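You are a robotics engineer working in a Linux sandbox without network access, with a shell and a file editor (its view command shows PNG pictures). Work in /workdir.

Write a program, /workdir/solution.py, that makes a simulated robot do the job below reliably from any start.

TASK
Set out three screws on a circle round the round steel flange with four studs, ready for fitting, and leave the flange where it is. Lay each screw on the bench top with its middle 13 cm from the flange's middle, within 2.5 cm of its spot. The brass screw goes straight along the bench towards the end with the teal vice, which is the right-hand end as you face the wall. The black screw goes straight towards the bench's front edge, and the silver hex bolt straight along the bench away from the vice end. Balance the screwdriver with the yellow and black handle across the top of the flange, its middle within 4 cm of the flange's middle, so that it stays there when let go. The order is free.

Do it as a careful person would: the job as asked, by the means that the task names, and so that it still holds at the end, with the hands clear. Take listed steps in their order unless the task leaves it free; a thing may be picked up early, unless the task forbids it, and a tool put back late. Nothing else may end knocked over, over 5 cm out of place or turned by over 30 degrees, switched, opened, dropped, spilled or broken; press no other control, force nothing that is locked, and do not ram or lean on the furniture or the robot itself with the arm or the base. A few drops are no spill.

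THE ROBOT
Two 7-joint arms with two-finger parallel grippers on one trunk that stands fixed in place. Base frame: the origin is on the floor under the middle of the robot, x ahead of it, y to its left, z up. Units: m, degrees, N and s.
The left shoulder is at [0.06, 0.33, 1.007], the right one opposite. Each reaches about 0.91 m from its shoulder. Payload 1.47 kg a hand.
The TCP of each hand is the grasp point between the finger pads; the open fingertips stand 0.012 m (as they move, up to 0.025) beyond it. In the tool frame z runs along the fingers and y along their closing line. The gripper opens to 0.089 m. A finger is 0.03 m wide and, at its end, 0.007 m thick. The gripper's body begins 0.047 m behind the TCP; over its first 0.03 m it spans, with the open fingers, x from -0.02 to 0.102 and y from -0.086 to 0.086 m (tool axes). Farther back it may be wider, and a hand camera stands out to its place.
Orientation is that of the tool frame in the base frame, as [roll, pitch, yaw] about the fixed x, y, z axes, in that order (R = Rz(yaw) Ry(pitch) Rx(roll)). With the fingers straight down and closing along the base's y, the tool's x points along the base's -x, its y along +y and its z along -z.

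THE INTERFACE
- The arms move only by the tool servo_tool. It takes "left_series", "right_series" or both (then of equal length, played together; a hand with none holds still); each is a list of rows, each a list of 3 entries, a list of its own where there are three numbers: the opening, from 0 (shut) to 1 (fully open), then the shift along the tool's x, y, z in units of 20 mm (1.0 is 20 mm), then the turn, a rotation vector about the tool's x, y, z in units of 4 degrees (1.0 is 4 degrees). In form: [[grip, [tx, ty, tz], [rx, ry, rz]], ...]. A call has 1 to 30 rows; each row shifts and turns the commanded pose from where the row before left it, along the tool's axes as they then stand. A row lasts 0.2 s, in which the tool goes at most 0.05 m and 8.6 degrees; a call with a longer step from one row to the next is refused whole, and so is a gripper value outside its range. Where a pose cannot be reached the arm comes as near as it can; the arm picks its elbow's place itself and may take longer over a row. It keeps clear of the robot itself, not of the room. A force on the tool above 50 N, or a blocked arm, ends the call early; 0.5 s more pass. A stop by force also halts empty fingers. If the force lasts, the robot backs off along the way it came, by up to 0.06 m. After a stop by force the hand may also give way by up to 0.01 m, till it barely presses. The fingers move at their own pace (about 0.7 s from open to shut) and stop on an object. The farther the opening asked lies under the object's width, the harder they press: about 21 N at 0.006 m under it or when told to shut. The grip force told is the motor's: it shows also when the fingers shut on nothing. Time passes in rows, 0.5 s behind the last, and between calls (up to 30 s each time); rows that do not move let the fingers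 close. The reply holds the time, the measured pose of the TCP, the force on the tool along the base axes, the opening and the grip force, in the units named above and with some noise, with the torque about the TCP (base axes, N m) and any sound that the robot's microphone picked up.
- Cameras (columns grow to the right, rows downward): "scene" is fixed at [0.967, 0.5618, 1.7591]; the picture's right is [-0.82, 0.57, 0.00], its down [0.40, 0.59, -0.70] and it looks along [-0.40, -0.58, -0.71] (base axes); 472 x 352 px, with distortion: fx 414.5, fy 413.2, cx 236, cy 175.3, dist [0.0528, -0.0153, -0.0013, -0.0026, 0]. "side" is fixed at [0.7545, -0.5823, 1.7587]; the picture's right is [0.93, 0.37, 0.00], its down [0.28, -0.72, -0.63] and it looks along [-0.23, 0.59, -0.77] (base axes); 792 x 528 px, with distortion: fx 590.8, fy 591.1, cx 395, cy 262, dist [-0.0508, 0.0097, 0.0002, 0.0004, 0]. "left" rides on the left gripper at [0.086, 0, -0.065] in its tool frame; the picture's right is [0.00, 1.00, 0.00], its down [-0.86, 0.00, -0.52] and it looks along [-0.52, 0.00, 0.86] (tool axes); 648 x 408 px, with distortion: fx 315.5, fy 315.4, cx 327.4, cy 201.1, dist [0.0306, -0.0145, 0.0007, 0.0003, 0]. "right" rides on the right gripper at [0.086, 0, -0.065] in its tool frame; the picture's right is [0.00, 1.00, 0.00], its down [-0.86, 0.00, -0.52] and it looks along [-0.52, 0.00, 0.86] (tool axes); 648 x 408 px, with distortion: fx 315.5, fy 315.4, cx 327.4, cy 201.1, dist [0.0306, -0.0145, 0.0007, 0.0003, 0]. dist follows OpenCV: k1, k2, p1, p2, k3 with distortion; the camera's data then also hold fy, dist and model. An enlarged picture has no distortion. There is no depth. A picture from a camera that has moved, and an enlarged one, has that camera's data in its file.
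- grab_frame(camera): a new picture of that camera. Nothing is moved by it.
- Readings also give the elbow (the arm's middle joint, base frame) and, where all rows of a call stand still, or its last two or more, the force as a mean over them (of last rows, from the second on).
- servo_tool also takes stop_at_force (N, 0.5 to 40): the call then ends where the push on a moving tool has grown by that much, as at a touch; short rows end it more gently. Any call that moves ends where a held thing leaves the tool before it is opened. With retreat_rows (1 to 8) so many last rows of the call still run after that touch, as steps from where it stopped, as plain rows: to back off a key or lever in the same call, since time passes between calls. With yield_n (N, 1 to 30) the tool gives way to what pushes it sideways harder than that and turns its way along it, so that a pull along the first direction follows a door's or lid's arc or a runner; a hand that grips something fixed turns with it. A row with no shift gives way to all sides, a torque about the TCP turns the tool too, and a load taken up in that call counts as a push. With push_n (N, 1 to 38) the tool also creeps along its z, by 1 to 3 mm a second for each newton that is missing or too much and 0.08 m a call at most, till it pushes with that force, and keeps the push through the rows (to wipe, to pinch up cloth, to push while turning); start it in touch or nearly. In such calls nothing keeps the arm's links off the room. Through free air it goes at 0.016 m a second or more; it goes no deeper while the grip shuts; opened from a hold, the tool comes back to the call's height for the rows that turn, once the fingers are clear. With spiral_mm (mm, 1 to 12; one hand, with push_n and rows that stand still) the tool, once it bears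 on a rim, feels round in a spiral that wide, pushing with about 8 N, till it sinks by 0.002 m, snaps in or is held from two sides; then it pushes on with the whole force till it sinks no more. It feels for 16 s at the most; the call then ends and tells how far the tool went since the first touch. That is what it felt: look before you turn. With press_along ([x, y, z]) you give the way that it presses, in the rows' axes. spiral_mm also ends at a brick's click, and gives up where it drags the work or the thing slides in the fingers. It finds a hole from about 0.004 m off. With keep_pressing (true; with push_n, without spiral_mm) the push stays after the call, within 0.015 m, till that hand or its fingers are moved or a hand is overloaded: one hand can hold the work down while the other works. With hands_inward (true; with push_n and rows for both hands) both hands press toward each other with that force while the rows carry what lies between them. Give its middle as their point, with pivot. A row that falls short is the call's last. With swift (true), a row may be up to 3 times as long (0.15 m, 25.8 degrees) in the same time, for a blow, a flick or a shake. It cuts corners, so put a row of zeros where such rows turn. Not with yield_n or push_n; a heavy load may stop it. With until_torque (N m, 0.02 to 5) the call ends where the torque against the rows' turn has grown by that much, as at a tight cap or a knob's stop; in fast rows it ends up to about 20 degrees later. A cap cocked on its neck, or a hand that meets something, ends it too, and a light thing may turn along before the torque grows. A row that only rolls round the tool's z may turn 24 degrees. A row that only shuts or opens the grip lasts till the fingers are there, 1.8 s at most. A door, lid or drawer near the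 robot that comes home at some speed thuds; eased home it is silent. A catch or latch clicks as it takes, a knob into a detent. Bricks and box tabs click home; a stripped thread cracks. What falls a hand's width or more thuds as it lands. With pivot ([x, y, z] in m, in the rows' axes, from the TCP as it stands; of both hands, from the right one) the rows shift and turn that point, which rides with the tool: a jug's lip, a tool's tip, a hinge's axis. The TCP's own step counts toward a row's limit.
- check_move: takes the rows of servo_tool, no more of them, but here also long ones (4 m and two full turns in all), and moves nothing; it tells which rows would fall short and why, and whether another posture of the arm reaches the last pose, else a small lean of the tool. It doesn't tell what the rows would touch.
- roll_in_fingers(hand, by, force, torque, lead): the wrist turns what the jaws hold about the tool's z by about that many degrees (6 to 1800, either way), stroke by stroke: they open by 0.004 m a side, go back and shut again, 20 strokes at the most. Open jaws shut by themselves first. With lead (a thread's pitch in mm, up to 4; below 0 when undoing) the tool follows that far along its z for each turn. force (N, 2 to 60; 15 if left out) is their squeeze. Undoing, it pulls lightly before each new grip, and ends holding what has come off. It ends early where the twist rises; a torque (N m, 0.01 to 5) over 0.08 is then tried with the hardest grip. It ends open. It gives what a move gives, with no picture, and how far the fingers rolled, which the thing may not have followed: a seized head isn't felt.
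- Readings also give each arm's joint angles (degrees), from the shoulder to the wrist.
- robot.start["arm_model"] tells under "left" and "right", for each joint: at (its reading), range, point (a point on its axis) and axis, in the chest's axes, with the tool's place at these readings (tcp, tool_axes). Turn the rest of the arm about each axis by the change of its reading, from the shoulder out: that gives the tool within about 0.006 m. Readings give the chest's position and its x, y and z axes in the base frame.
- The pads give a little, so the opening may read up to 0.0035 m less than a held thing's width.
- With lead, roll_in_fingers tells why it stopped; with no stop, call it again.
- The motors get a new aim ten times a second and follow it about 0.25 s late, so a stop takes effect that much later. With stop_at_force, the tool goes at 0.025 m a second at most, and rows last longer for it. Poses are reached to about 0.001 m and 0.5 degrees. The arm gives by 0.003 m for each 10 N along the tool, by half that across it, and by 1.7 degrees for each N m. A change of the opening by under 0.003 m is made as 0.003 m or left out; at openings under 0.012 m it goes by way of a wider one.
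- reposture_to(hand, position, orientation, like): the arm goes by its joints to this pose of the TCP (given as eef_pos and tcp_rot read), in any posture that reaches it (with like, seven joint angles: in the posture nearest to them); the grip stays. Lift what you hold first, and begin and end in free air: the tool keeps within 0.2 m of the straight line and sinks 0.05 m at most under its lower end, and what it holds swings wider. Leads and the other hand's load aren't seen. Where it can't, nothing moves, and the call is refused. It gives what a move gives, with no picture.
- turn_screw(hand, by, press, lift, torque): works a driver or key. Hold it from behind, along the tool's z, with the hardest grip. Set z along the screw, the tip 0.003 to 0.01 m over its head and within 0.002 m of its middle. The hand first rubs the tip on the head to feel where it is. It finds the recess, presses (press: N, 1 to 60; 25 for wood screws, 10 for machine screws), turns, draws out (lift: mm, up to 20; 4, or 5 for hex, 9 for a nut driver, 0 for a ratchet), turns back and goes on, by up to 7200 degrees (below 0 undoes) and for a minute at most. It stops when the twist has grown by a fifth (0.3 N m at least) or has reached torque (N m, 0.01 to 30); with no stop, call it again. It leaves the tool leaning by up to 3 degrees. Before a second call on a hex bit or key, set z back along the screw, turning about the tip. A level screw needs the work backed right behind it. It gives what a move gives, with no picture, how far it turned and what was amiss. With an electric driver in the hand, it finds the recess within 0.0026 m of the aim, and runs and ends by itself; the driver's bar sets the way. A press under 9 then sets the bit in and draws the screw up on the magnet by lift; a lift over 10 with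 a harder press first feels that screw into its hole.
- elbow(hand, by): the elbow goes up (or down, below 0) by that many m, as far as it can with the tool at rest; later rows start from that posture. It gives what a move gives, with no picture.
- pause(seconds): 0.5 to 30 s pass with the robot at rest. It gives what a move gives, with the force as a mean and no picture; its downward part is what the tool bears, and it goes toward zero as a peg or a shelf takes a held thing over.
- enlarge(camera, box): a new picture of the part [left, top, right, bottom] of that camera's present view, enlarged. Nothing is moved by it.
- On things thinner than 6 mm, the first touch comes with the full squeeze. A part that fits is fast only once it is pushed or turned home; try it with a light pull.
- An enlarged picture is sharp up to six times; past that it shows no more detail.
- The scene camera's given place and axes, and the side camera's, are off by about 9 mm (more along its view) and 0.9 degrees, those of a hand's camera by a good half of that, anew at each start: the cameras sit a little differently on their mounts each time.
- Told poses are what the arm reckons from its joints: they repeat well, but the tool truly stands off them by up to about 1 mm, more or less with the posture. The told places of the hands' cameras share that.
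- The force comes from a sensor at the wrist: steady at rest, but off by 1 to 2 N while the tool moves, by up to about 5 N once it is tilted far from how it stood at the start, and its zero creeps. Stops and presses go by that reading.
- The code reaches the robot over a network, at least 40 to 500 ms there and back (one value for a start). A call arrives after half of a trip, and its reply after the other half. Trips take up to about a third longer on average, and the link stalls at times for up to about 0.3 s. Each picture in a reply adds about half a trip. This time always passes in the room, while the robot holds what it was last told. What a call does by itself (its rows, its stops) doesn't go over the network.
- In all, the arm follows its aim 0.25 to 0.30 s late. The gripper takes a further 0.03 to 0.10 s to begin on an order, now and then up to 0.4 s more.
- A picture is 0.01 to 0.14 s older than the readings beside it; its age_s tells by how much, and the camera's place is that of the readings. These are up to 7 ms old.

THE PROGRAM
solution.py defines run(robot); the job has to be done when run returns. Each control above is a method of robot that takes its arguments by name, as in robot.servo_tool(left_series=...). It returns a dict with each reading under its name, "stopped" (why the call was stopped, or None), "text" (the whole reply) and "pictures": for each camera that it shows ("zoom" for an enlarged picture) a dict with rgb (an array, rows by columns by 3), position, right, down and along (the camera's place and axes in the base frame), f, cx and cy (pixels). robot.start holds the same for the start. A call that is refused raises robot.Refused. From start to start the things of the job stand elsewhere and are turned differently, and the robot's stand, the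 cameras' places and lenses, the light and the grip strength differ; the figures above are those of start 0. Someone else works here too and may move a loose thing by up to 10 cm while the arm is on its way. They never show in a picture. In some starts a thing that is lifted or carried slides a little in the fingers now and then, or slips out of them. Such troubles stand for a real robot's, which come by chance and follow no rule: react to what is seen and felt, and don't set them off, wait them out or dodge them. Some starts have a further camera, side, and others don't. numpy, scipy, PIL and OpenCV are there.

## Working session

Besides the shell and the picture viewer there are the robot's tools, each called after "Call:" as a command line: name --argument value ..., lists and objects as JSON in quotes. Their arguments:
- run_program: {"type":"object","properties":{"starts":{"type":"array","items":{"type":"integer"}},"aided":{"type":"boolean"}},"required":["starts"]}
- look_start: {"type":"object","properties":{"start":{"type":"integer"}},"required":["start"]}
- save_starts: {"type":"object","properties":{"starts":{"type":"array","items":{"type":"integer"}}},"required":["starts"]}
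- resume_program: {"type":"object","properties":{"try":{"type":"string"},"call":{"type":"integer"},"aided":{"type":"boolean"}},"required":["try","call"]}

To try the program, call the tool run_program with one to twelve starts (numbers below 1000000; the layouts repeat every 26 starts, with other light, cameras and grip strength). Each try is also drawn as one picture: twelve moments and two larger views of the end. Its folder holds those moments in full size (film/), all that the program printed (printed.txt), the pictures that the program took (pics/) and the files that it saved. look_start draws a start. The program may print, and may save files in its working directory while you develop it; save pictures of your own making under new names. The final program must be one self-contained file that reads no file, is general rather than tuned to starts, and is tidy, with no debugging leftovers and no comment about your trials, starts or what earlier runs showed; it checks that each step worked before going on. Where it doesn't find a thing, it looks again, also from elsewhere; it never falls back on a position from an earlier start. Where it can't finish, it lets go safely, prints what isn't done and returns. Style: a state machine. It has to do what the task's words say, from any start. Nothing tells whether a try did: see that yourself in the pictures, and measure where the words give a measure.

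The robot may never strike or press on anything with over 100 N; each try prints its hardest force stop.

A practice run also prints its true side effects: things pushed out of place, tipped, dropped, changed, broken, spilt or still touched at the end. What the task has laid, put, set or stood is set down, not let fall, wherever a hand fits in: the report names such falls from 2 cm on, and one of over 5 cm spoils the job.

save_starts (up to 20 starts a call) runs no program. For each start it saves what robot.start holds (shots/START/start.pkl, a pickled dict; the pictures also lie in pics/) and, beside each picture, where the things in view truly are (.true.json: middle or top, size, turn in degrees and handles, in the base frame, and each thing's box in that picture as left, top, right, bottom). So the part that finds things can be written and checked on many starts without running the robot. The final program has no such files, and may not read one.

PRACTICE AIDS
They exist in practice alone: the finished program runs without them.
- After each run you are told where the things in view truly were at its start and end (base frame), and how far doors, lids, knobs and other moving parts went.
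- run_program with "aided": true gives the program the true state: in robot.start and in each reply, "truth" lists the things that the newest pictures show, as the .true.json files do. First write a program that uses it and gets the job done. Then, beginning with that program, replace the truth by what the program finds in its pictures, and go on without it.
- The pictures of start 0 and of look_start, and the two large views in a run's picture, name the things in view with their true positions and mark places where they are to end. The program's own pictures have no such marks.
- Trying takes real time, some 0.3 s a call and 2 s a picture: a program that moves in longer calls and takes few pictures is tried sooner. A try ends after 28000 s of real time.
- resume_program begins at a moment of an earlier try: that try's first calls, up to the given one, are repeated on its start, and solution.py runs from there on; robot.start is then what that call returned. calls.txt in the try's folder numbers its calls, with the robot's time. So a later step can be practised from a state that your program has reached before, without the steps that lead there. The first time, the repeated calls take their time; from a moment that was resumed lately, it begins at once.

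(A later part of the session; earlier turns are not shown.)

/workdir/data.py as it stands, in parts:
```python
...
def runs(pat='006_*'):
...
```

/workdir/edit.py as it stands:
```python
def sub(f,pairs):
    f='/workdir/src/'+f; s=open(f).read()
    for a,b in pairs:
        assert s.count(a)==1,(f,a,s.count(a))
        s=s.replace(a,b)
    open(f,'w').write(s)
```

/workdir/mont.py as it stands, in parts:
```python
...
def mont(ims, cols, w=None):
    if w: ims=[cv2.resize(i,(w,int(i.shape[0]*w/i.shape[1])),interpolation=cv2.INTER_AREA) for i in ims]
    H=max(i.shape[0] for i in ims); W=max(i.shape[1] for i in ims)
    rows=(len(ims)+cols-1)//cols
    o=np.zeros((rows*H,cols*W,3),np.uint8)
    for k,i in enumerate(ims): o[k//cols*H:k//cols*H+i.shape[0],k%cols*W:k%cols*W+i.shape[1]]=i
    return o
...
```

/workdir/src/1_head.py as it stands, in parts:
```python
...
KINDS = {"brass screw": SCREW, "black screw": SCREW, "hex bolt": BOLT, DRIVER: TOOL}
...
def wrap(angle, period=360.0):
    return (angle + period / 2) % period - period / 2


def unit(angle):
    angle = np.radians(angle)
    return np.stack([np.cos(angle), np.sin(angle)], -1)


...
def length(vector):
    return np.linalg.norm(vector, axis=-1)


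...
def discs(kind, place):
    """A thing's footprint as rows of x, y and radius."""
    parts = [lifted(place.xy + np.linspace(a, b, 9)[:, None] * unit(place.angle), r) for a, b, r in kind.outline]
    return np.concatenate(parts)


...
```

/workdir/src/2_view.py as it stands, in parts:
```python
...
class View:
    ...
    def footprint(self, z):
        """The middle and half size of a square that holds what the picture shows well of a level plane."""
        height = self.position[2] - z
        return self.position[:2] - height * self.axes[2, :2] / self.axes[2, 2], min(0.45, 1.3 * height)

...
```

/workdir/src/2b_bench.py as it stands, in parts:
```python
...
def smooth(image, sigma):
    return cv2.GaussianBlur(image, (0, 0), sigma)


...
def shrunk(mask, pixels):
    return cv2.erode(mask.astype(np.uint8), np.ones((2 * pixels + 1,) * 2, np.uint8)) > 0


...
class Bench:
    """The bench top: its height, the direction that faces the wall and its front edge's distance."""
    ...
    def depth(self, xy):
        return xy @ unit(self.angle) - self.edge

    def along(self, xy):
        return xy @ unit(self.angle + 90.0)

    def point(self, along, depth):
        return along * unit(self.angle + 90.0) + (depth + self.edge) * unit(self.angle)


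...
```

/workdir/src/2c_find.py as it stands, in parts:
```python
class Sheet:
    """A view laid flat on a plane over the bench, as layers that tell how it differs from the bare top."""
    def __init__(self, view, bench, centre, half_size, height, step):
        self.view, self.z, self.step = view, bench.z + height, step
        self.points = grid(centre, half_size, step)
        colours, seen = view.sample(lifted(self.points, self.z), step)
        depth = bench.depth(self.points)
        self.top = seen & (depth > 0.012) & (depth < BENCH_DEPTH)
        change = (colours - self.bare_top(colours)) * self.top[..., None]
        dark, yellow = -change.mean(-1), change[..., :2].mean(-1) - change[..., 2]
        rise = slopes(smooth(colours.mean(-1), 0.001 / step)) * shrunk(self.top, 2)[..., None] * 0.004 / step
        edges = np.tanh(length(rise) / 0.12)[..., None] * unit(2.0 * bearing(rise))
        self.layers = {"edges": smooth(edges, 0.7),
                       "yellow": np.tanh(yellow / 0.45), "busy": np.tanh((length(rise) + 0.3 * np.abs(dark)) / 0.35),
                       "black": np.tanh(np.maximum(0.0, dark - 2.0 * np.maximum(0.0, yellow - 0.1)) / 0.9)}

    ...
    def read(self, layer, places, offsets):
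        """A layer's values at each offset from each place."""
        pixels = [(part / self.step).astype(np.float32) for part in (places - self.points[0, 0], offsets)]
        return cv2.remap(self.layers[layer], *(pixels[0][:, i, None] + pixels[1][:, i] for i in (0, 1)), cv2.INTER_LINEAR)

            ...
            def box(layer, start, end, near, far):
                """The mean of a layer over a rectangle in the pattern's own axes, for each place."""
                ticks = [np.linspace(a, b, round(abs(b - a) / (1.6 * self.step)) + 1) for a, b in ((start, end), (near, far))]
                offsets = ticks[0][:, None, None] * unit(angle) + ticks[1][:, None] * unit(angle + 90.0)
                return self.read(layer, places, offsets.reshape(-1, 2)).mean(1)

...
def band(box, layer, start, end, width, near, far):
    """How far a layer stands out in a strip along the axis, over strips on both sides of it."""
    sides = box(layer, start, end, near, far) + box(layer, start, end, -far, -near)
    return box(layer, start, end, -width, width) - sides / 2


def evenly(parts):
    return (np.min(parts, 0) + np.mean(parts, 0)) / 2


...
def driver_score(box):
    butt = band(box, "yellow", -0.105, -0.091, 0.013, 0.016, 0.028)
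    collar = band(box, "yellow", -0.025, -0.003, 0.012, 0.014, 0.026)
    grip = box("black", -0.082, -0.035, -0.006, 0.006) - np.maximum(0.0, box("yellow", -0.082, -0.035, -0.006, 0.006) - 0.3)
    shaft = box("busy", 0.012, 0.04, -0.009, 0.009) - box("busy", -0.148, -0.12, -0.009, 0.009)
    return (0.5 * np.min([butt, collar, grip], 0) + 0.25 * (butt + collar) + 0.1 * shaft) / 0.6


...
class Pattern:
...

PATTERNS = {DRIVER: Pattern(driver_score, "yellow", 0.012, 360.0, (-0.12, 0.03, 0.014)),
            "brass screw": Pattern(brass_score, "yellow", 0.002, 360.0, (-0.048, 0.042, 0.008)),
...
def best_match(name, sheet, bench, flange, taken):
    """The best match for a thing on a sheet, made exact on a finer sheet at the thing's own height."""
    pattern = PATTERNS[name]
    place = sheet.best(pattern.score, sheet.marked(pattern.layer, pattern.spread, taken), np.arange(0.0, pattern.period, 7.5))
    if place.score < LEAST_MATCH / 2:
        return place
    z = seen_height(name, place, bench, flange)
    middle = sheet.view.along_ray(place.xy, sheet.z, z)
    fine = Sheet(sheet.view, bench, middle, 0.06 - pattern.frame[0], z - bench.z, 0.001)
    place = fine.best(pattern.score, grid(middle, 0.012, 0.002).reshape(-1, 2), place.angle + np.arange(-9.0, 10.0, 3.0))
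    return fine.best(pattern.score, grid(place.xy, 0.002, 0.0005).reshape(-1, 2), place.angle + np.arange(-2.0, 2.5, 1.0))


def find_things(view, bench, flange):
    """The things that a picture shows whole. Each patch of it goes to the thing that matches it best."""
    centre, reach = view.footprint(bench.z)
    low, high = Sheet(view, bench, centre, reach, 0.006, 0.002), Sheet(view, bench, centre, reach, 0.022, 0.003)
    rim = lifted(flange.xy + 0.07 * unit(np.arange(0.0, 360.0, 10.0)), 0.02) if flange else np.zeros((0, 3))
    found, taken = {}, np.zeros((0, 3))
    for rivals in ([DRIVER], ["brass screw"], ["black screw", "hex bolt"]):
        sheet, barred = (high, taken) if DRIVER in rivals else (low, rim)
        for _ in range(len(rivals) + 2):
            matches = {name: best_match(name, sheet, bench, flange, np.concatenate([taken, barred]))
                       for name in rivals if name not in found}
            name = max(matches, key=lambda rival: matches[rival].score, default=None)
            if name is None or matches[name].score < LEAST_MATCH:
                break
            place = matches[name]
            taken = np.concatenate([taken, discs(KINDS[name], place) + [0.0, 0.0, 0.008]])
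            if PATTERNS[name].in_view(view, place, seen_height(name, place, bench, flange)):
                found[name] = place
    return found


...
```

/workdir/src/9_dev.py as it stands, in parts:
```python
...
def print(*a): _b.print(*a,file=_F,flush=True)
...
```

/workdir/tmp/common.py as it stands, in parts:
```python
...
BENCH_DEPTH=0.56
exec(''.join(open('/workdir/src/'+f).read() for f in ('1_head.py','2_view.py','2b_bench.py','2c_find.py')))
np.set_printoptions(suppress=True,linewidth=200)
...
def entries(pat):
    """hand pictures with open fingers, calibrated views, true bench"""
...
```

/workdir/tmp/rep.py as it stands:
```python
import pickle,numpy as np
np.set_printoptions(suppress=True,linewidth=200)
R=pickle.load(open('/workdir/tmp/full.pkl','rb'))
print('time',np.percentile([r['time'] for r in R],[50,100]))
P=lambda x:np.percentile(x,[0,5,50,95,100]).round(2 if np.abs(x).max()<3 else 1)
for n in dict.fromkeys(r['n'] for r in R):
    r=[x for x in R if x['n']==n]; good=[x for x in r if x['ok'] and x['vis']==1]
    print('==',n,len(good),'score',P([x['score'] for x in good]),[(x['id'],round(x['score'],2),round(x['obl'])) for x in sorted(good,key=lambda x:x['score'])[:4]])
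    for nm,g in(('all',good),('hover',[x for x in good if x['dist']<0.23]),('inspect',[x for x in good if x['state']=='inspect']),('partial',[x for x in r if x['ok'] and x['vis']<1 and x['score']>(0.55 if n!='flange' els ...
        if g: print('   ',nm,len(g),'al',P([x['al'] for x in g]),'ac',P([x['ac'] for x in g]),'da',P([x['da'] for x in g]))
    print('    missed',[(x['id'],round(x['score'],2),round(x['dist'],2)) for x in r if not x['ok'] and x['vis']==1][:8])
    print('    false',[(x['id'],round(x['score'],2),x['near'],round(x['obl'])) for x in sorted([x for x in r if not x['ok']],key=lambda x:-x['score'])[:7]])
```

View /workdir/tmp/a.png

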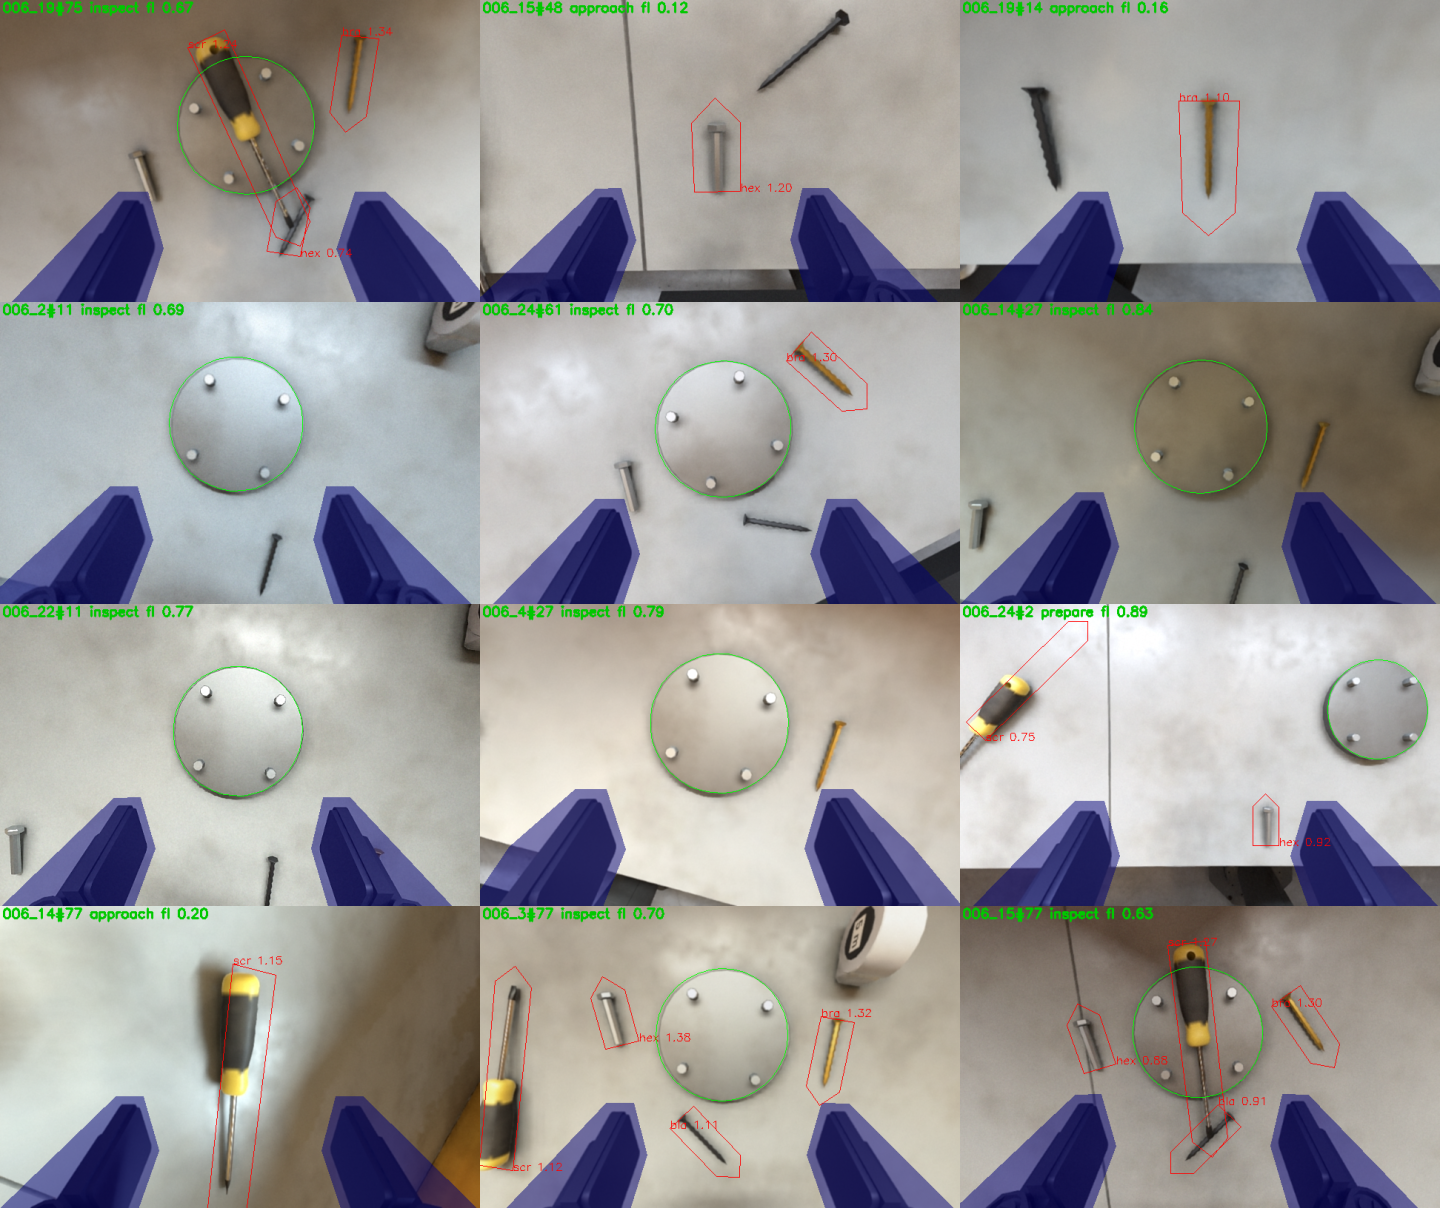

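```bash
cd /workdir; python - <<'E'
from edit import sub
sub('2c_find.py',[('''    butt = band(box, "yellow", -0.105, -0.091, 0.013, 0.016, 0.028)
    collar = band(box, "yellow", -0.025, -0.003, 0.012, 0.014, 0.026)
    grip = box("black", -0.082, -0.035, -0.006, 0.006) - np.maximum(0.0, box("yellow", -0.082, -0.035, -0.006, 0.006) - 0.3)
    shaft = box("busy", 0.012, 0.04, -0.009, 0.009) - box("busy", -0.148, -0.12, -0.009, 0.009)
    return (0.5 * np.min([butt, collar, grip], 0) + 0.25 * (butt + collar) + 0.1 * shaft) / 0.6
''','''    butt = band(box, "lemon", -0.105, -0.091, 0.013, 0.016, 0.028)
    collar = band(box, "lemon", -0.025, -0.003, 0.012, 0.014, 0.026)
    grip = box("black", -0.082, -0.035, -0.006, 0.006) - box("lemon", -0.082, -0.035, -0.006, 0.006)
    shaft, behind = (evenly([box("busy", end + way * a, end + way * (a + 0.02), -0.008, 0.008) for a in (0.01, 0.03, 0.05)])
                     for end, way in ((0.0, 1.0), (-0.107, -1.0)))
    handle = 0.5 * np.min([butt, collar, grip], 0) + 0.25 * (butt + collar)
    return handle * (0.85 + 0.15 * np.tanh((shaft - behind) / 0.15)) / 0.55
'''),
('''"yellow": np.tanh(yellow / 0.45), ''','''"yellow": np.tanh(yellow / 0.45), "lemon": np.tanh(np.maximum(0.0, yellow - 0.6 * np.maximum(0.0, dark) - 0.05) / 0.3),
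                       '''),
('Pattern(driver_score, "yellow"','Pattern(driver_score, "lemon"'),
('''            taken = np.concatenate([taken, discs(KINDS[name], place) + [0.0, 0.0, 0.008]])
''','''            # A screw may show under the screwdriver's tip, so that part is left free.
            own = discs(KINDS[name], place) + [0.0, 0.0, 0.008]
            taken = np.concatenate([taken, own[(own[:, :2] - place.xy) @ unit(place.angle) < 0.08]])
'''),
("0.06 - pattern.frame[0]","0.07 - pattern.frame[0]")])
E
export OMP_NUM_THREADS=1 OPENBLAS_NUM_THREADS=1; time python tmp/full.py "005_start7 006*"; python tmp/rep.py | tail -n +8
```

```text
== brass screw 72 score [0.86 0.97 1.28 1.35 1.42] [('006_24#6', 0.86, 14), ('006_6#61', 0.93, 33), ('006_6#80', 0.94, 33), ('006_6#96', 0.94, 33)]
    all 72 al [-5.6 -2.8 -0.4  3.2  5.6] ac [-2.8 -2.3  0.2  1.8  4.5] da [-2.   -2.    0.    1.45  2.  ]
    hover 13 al [-1.71 -1.64 -0.45  0.53  0.55] ac [-1.82 -1.69 -0.67  0.85  1.65] da [-1.  -0.4  0.   0.   0. ]
    inspect 38 al [-1.5 -0.8  0.2  3.6  5.6] ac [-2.29 -1.81  0.5   1.74  2.56] da [-2. -2. -1.  1.  1.]
    missed [('006_4#27', 0, np.float64(0.29)), ('006_4#43', 0, np.float64(0.29))]
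    false [('005_7#6', 0, '0.00,-0.42', 60), ('005_7#11', 0, '0.00,-0.42', 67), ('005_7#30', 0, '0.00,-0.42', 75), ('005_7#46', 0, '0.00,-0.42', 74), ('005_7#62', 0, '0.00,-0.42', 78), ('005_7#65', 0, '0.00,-0.42', 79), ('006_14#2', 0, '0.00,-0.47', 60)]
== black screw 83 score [0.75 0.97 1.12 1.26 1.48] [('006_19#59', 0.75, 26), ('006_19#43', 0.78, 26), ('006_14#8', 0.89, 19), ('006_15#77', 0.92, 25)]
    all 83 al [-4.5 -2.8 -0.7  2.8  8.1] ac [-4.5 -2.5  0.7  4.  11.7] da [-4.  -1.5  0.   2.5  3.5]
    hover 15 al [-2.17 -1.99 -0.6   0.72  1.02] ac [-1.6  -1.34  0.33  1.21  1.39] da [-1.  -0.3  0.   1.   1. ]
    inspect 40 al [-3.4 -2.5 -0.8  0.6  1.9] ac [-2.5 -2.3  1.8  3.7  4.1] da [-2.  -1.5  0.5  2.5  3.5]
    missed [('006_15#2', 0, np.float64(0.54)), ('006_15#48', 0, np.float64(0.2)), ('006_19#14', 0, np.float64(0.21)), ('006_19#75', 0, np.float64(0.3)), ('006_2#11', 0, np.float64(0.32)), ('006_20#15', 0, np.float64(0.26)), ('006_23#14', 0, np.float64(0.26)), ('006_24#61', 0, np.float64(0.3))]
    false [('006_2#4', 0.5, 'screwdriver', 28), ('005_7#6', 0, '0.00,-0.42', 60), ('005_7#14', 0, '0.00,-0.42', 73), ('005_7#46', 0, '0.00,-0.42', 74), ('005_7#62', 0, '0.00,-0.42', 78), ('005_7#65', 0, '0.00,-0.42', 79), ('006_14#2', 0, '0.00,-0.47', 60)]
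== hex bolt 60 score [0.78 0.82 1.08 1.49 1.53] [('005_7#78', 0.78, 27), ('006_14#6', 0.78, 12), ('005_7#59', 0.79, 27), ('006_20#4', 0.82, 35)]
    all 60 al [-8.4 -5.8 -0.3  3.6  5.6] ac [-8.2 -5.5  1.1  6.   9.1] da [-8.5 -2.   1.   8.  21.5]
    hover 14 al [-2.  -1.5  0.6  2.3  3.1] ac [-0.86 -0.79  0.71  1.6   1.64] da [-2.   -1.35  0.    2.    2.  ]
    inspect 25 al [-8.4 -6.9 -1.2  0.4  0.5] ac [0.3 0.5 3.9 6.3 9.1] da [-3.   0.5  2.   8.4 21.5]
    missed [('006_14#27', 0, np.float64(0.4)), ('006_14#43', 0, np.float64(0.4)), ('006_22#11', 0, np.float64(0.42)), ('006_22#27', 0, np.float64(0.42)), ('006_22#43', 0, np.float64(0.42)), ('006_24#61', 0, np.float64(0.3)), ('006_24#77', 0, np.float64(0.3)), ('006_4#4', 0.57, np.float64(0.55))]
    false [('006_19#75', 0.74, 'black screw', 25), ('006_23#4', 0.6, 'screwdriver', 24), ('006_4#4', 0.57, '0.32,0.13', 33), ('006_22#4', 0.54, '0.26,0.06', 37), ('006_2#43', 0.53, 'tape', 39), ('006_2#27', 0.51, 'tape', 39), ('006_2#11', 0.51, 'tape', 39)]
== screwdriver 49 score [0.75 0.9  1.22 1.35 1.43] [('006_22#63', 0.75, 29), ('006_15#4', 0.89, 16), ('006_23#2', 0.9, 14), ('006_15#2', 0.91, 40)]
    all 49 al [-7.1 -6.5 -2.8  1.   2.6] ac [-9.5 -5.9  0.   2.   3. ] da [-4.  -3.1 -0.5  1.   2. ]
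    hover 23 al [-7.1 -6.5 -3.6  1.1  1.2] ac [-6.4 -5.5 -0.2  1.2  1.4] da [-4.  -3.4 -0.5  0.9  1. ]
    inspect 14 al [-6.2 -5.7 -3.   0.3  0.7] ac [-9.5 -7.2  0.2  1.4  1.5] da [-3.5 -2.5 -0.5  0.3  1. ]
    missed [('006_14#6', 0, np.float64(0.44)), ('006_19#4', 0, np.float64(0.44)), ('006_6#4', 0, np.float64(0.41)), ('006_9#4', 0, np.float64(0.49))]
    false [('006_24#2', 0.83, '0.52,0.29', 38), ('005_7#2', 0, '0.00,-0.42', 60), ('005_7#4', 0, '0.00,-0.42', 59), ('005_7#6', 0, '0.00,-0.42', 60), ('005_7#11', 0, '0.00,-0.42', 67), ('005_7#14', 0, '0.00,-0.42', 73), ('005_7#27', 0, '0.00,-0.42', 67)]
real	1m1.808s
user	1m53.216s
sys	0m3.498s
```

```bash
cd /workdir; cat > tmp/tape.py <<'E'
exec(open('/workdir/tmp/common.py').read())
seen=set()
for e in runs('00[56]*'):
    T=e['truth']
    if 'tape' in T and e['run'] not in seen:
        seen.add(e['run']); t=T['workbench']; a=wrap(t['yaw']+180); b=Bench(0.94,a,np.array(t['top'][:2])@unit(a)-0.326)
        p=np.array(T['tape']['centre'][:2]); f=np.array(T['flange']['centre'][:2])
        print(e['run'],T['tape'],f"along-mid {b.along(p)-b.along(np.array(t['top'][:2])):.3f} depth {b.depth(p):.3f} to brass spot {length(f+0.13*unit(a-90)-p):.3f}")
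E
python tmp/tape.py; python - <<'E'
import json,glob
names=set()
for f in glob.glob('/workdir/shots/*/pics/*.true.json'):
    for t in json.load(open(f))['things']: names.add(t['name'])
print(names)
E
```

```text
005_start14 {'name': 'tape measure', 'centre': [0.421, -0.852, 0.978], 'size': [0.075, 0.036, 0.076], 'yaw': 135.0, 'tilt': 0, 'foot_top_z': [0.94, 1.016]} along-mid -0.505 depth 0.426 to brass spot 0.178
005_start3 {'name': 'tape measure', 'centre': [0.9, -0.351, 0.978], 'size': [0.075, 0.036, 0.076], 'yaw': 180.0, 'tilt': 0, 'foot_top_z': [0.94, 1.016]} along-mid -0.651 depth 0.426 to brass spot 0.119
005_start7 {'name': 'tape measure', 'centre': [0.789, 0.413, 0.978], 'size': [0.075, 0.036, 0.076], 'yaw': -135.0, 'tilt': 0, 'foot_top_z': [0.94, 1.016]} along-mid -0.566 depth 0.426 to brass spot 0.381
006_start14 {'name': 'tape measure', 'centre': [0.421, -0.852, 0.978], 'size': [0.075, 0.036, 0.076], 'yaw': 135.0, 'tilt': 0, 'foot_top_z': [0.94, 1.016]} along-mid -0.505 depth 0.426 to brass spot 0.178
006_start15 {'name': 'tape measure', 'centre': [0.85, -0.258, 0.978], 'size': [0.075, 0.036, 0.076], 'yaw': 180.0, 'tilt': 0, 'foot_top_z': [0.94, 1.016]} along-mid -0.508 depth 0.426 to brass spot 0.403
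006_start19 {'name': 'tape measure', 'centre': [0.817, 0.385, 0.978], 'size': [0.075, 0.036, 0.076], 'yaw': -135.0, 'tilt': 0, 'foot_top_z': [0.94, 1.016]} along-mid -0.555 depth 0.426 to brass spot 0.178
006_start2 {'name': 'tape measure', 'centre': [0.9, -0.36, 0.978], 'size': [0.075, 0.036, 0.076], 'yaw': 180.0, 'tilt': 0, 'foot_top_z': [0.94, 1.016]} along-mid -0.660 depth 0.426 to brass spot 0.188
006_start20 {'name': 'tape measure', 'centre': [0.85, -0.259, 0.978], 'size': [0.075, 0.036, 0.076], 'yaw': 180.0, 'tilt': 0, 'foot_top_z': [0.94, 1.016]} along-mid -0.509 depth 0.426 to brass spot 0.359
006_start22 {'name': 'tape measure', 'centre': [0.95, -0.519, 0.978], 'size': [0.075, 0.036, 0.076], 'yaw': 180.0, 'tilt': 0, 'foot_top_z': [0.94, 1.016]} along-mid -0.719 depth 0.426 to brass spot 0.211
006_start23 {'name': 'tape measure', 'centre': [0.85, -0.467, 0.978], 'size': [0.075, 0.036, 0.076], 'yaw': 180.0, 'tilt': 0, 'foot_top_z': [0.94, 1.016]} along-mid -0.717 depth 0.426 to brass spot 0.299
006_start24 {'name': 'tape measure', 'centre': [0.85, -0.273, 0.978], 'size': [0.075, 0.036, 0.076], 'yaw': -180.0, 'tilt': 0, 'foot_top_z': [0.94, 1.016]} along-mid -0.523 depth 0.426 to brass spot 0.228
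006_start3 {'name': 'tape measure', 'centre': [0.9, -0.351, 0.978], 'size': [0.075, 0.036, 0.076], 'yaw': 180.0, 'tilt': 0, 'foot_top_z': [0.94, 1.016]} along-mid -0.651 depth 0.426 to brass spot 0.119
006_start4 {'name': 'tape measure', 'centre': [0.9, -0.427, 0.978], 'size': [0.075, 0.036, 0.076], 'yaw': 180.0, 'tilt': 0, 'foot_top_z': [0.94, 1.016]} along-mid -0.677 depth 0.426 to brass spot 0.270
006_start6 {'name': 'tape measure', 'centre': [0.9, -0.281, 0.978], 'size': [0.075, 0.036, 0.076], 'yaw': 180.0, 'tilt': 0, 'foot_top_z': [0.94, 1.016]} along-mid -0.531 depth 0.426 to brass spot 0.179
006_start9 {'name': 'tape measure', 'centre': [0.9, -0.489, 0.978], 'size': [0.075, 0.036, 0.076], 'yaw': -180.0, 'tilt': 0, 'foot_top_z': [0.94, 1.016]} along-mid -0.689 depth 0.426 to brass spot 0.392
{'flat screwdriver', 'window workbench', 'vice jaw', 'eighty millimetre brass screw', 'eighty millimetre black screw', 'sixty millimetre hex bolt', 'blank flange', 'vice handle'}
```

View /workdir/start0/pics/000_side.png

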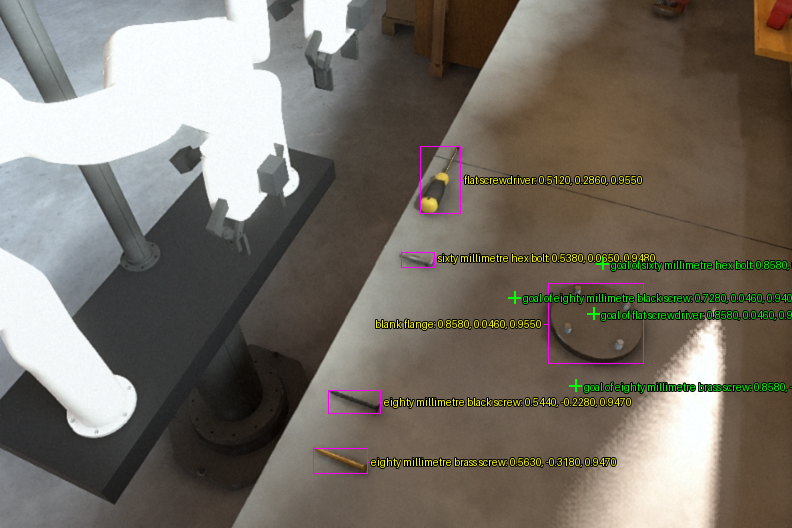

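```bash
cd /workdir; cat > tmp/clut.py <<'E'
exec(open('/workdir/tmp/common.py').read())
ims=[]
for run,es in itertools.groupby(entries(sys.argv[1]),lambda e:e['run']):
    es=list(es)[:int(sys.argv[2])]; b=es[0]['bench']
    cells=np.array([[b.point(a,d) for a in np.arange(0.8,-0.8,-0.015)] for d in np.arange(0.56,0,-0.015)]); low=np.full(cells.shape[:2],9.)
    for e in es:
        v=e['view']; s=Sheet(v,b,*v.footprint(b.z),0.0,0.003)
        s.layers['a']=smooth(s.layers['busy'],0.01/0.003); s.layers['t']=shrunk(s.top,4).astype(np.float32)
        a,t=(s.read(k,cells.reshape(-1,2),np.zeros((1,2))).reshape(low.shape) for k in 'at')
        low=np.where(t>0.99,np.minimum(low,a),low)
    im=np.repeat(np.clip(low*400,0,255).astype(np.uint8)[...,None],3,2); im[low>0.3]=(0,160,255); im[low>0.4]=(0,0,255); im[low>8]=(80,0,0)
    im=cv2.resize(im,None,fx=4,fy=4,interpolation=0)
    if 'tape' in es[-1]['truth']:
        p=np.array(es[-1]['truth']['tape']['centre'][:2]); cv2.circle(im,(int((0.8-b.along(p))/0.015*4+2),int((0.56-b.depth(p))/0.015*4+2)),10,(0,255,0),1)
    cv2.putText(im,run,(3,14),0,0.5,(0,255,0),1); ims.append(im)
cv2.imwrite('tmp/a.png',mont(ims,3))
E
python tmp/clut.py "006*" 5; grep -h "touch" runs/006*/log.txt | awk '{print $2,$3}' | sort | uniq -c | awk '{printf "%s:%s(%s) ",$2,$3,$1}'; echo; grep -h "set down" runs/006*/log.txt | awk '{print $3,$4}' | sort | uniq -c | awk '{printf "%s:%s(%s) ",$2,$3,$1}'; echo; grep -v "^\[.*\(choose\|inspect\|let_go\|grasp\)" runs/006_start14/log.txt | tail -42 | cut -c1-170; grep -h -o '"name": "vice[^}]*' shots/*/pics/*.true.json | head -3
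```

```text
True:-0.0(1) True:-0.0002(2) True:-0.0003(2) True:-0.0004(1) True:-0.0005(3) True:-0.0006(2) True:-0.0008(1) True:-0.0009(3) True:0.0001(5) True:0.0002(6) True:0.0003(2) True:0.0004(3) True:0.0005(6) True:0.0006(4) True:0.0007(2) True:0.0008(5) True:0.0009(5) True:0.001(3) True:0.0011(1) True:0.0012(1) True:0.0013(1) True:0.0015(1) 
True:-0.0002(1) True:-0.0003(2) True:-0.0007(1) True:-0.0008(1) True:-0.0009(1) True:-0.001(1) True:-0.0011(1) True:0.0001(1) True:0.0002(5) True:0.0003(3) True:0.0004(2) True:0.0005(4) True:0.0007(5) True:0.0008(4) True:0.0009(4) True:0.001(5) True:0.0011(3) True:0.0012(1) True:0.0013(2) True:0.0016(1) True:0.0018(1) True:0.002(1) True:0.0023(2) True:0.0025(1) 
[67s #38] set_down q [-14.3, -31.2, -13.7, 142.0, 0.7, 55.5, -32.0] elbow [-0.0481, -0.315, 1.2839]
      truth 72.0 servo black screw [0.397, -0.493, 0.987] -> [0.397, -0.493, 0.947] -175.0 2
  set down True 0.0011 0.0072
[77s #44] approach hex bolt right facing 180.0 tilt 15.0 roll 0.0 -> [ 0.58  -0.492] 155 final True
  touch True 0.0005
  opening 0.0092
[90s #51] carry q [-19.3, -7.3, 28.3, 126.7, -11.3, 51.6, 60.3] elbow [0.076, -0.3089, 1.304]
      truth 91.4 servo re hex bolt [0.526, -0.292, 0.948] -> [0.526, -0.292, 0.988] 135.0 2
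      truth 93.9 servo re hex bolt [0.526, -0.292, 0.988] -> [0.578, -0.493, 0.985] 155.0 1
  carried True 0.0092
[94s #54] set_down q [-27.3, 1.4, 10.8, 113.4, -3.0, 50.1, 10.3] elbow [0.1169, -0.3481, 1.2988]
      truth 99.0 servo re hex bolt [0.578, -0.493, 0.985] -> [0.578, -0.493, 0.949] 155.0 1
  set down True 0.002 0.0092
[103s #60] approach screwdriver right facing 180.0 tilt 20.0 roll -30.0 -> [ 0.477 -0.573] 135 final True
  touch True -0.0006
  touch True -0.0009
  opening 0.0272
[122s #69] carry q [3.4, 45.3, 18.9, 65.3, 2.4, 38.5, -86.6] elbow [0.302, -0.299, 1.178]
      STOPPED stopped in row 4 (right hand): the held thing left the tool; the commanded pose is now the measured one
  carried False 0.0
[132s #75] approach screwdriver right facing 180.0 tilt 20.0 roll -30.0 -> [ 0.477 -0.573] 135 final True
  touch True -0.0008
  touch True -0.0009
  opening 0.0272
[151s #84] carry q [4.6, 46.2, 16.9, 63.2, 4.7, 39.6, -88.5] elbow [0.3039, -0.2948, 1.1729]
      truth 152.4 servo screwdriver [0.828, -0.129, 0.956] -> [0.805, -0.129, 0.995] -88.0 45
      STOPPED stopped in row 10 (right hand): the held thing left the tool; the commanded pose is now the measured one
      truth 154.9 servo screwdriver [0.805, -0.129, 0.995] -> [0.726, -0.265, 0.953] -128.0 79
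  carried False 0.0
[162s #91] approach screwdriver right facing 180.0 tilt 25.0 roll 0.0 -> [ 0.477 -0.573] 135 final True
  touch True 0.0002
  opening 0.0304
[178s #98] carry q [13.7, 34.5, -15.8, 75.8, 33.2, 58.3, -65.1] elbow [0.2649, -0.2949, 1.2199]
      truth 179.0 servo screwdriver [0.727, -0.266, 0.953] -> [0.726, -0.266, 0.992] -130.0 79
      truth 183.6 servo screwdriver [0.726, -0.266, 0.992] -> [0.477, -0.574, 0.992] 133.0 79
  carried True 0.0304
[184s #101] set_down q [4.2, -9.1, -32.5, 126.7, -18.8, 38.2, 28.6] elbow [0.059, -0.3581, 1.303]
      truth 187.2 servo screwdriver [0.477, -0.574, 0.992] -> [0.478, -0.574, 0.969] 133.0 79
  set down True 0.0007 0.0304
[191s #106] finish 
{'brass screw': 0.23, 'black screw': 0.16, 'hex bolt': 0.09, 'screwdriver': 0.35}
lowest elbow 1.1719
"name": "vice handle", "centre": [0.421, -0.87, 0.988], "handles": [[0.4, -0.845, 1.031]], "moves": "turns", "axis": [-1.0, 0.0, 0.0], "pivot": [0.448, -0.87, 0.988], "now": 1920.0, "shut_open": [0.0, 4800.0]
"name": "vice jaw", "centre": [0.497, -0.87, 1.024], "moves": "slides", "axis": [-1.0, 0.0, 0.0], "now": 0.032, "shut_open": [0.0, 0.08]
"name": "vice handle", "centre": [0.421, -0.87, 0.988], "handles": [[0.4, -0.845, 1.031]], "moves": "turns", "axis": [-1.0, 0.0, 0.0], "pivot": [0.448, -0.87, 0.988], "now": 1920.0, "shut_open": [0.0, 4800.0], "box": [35, 156, 102, 257]
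```

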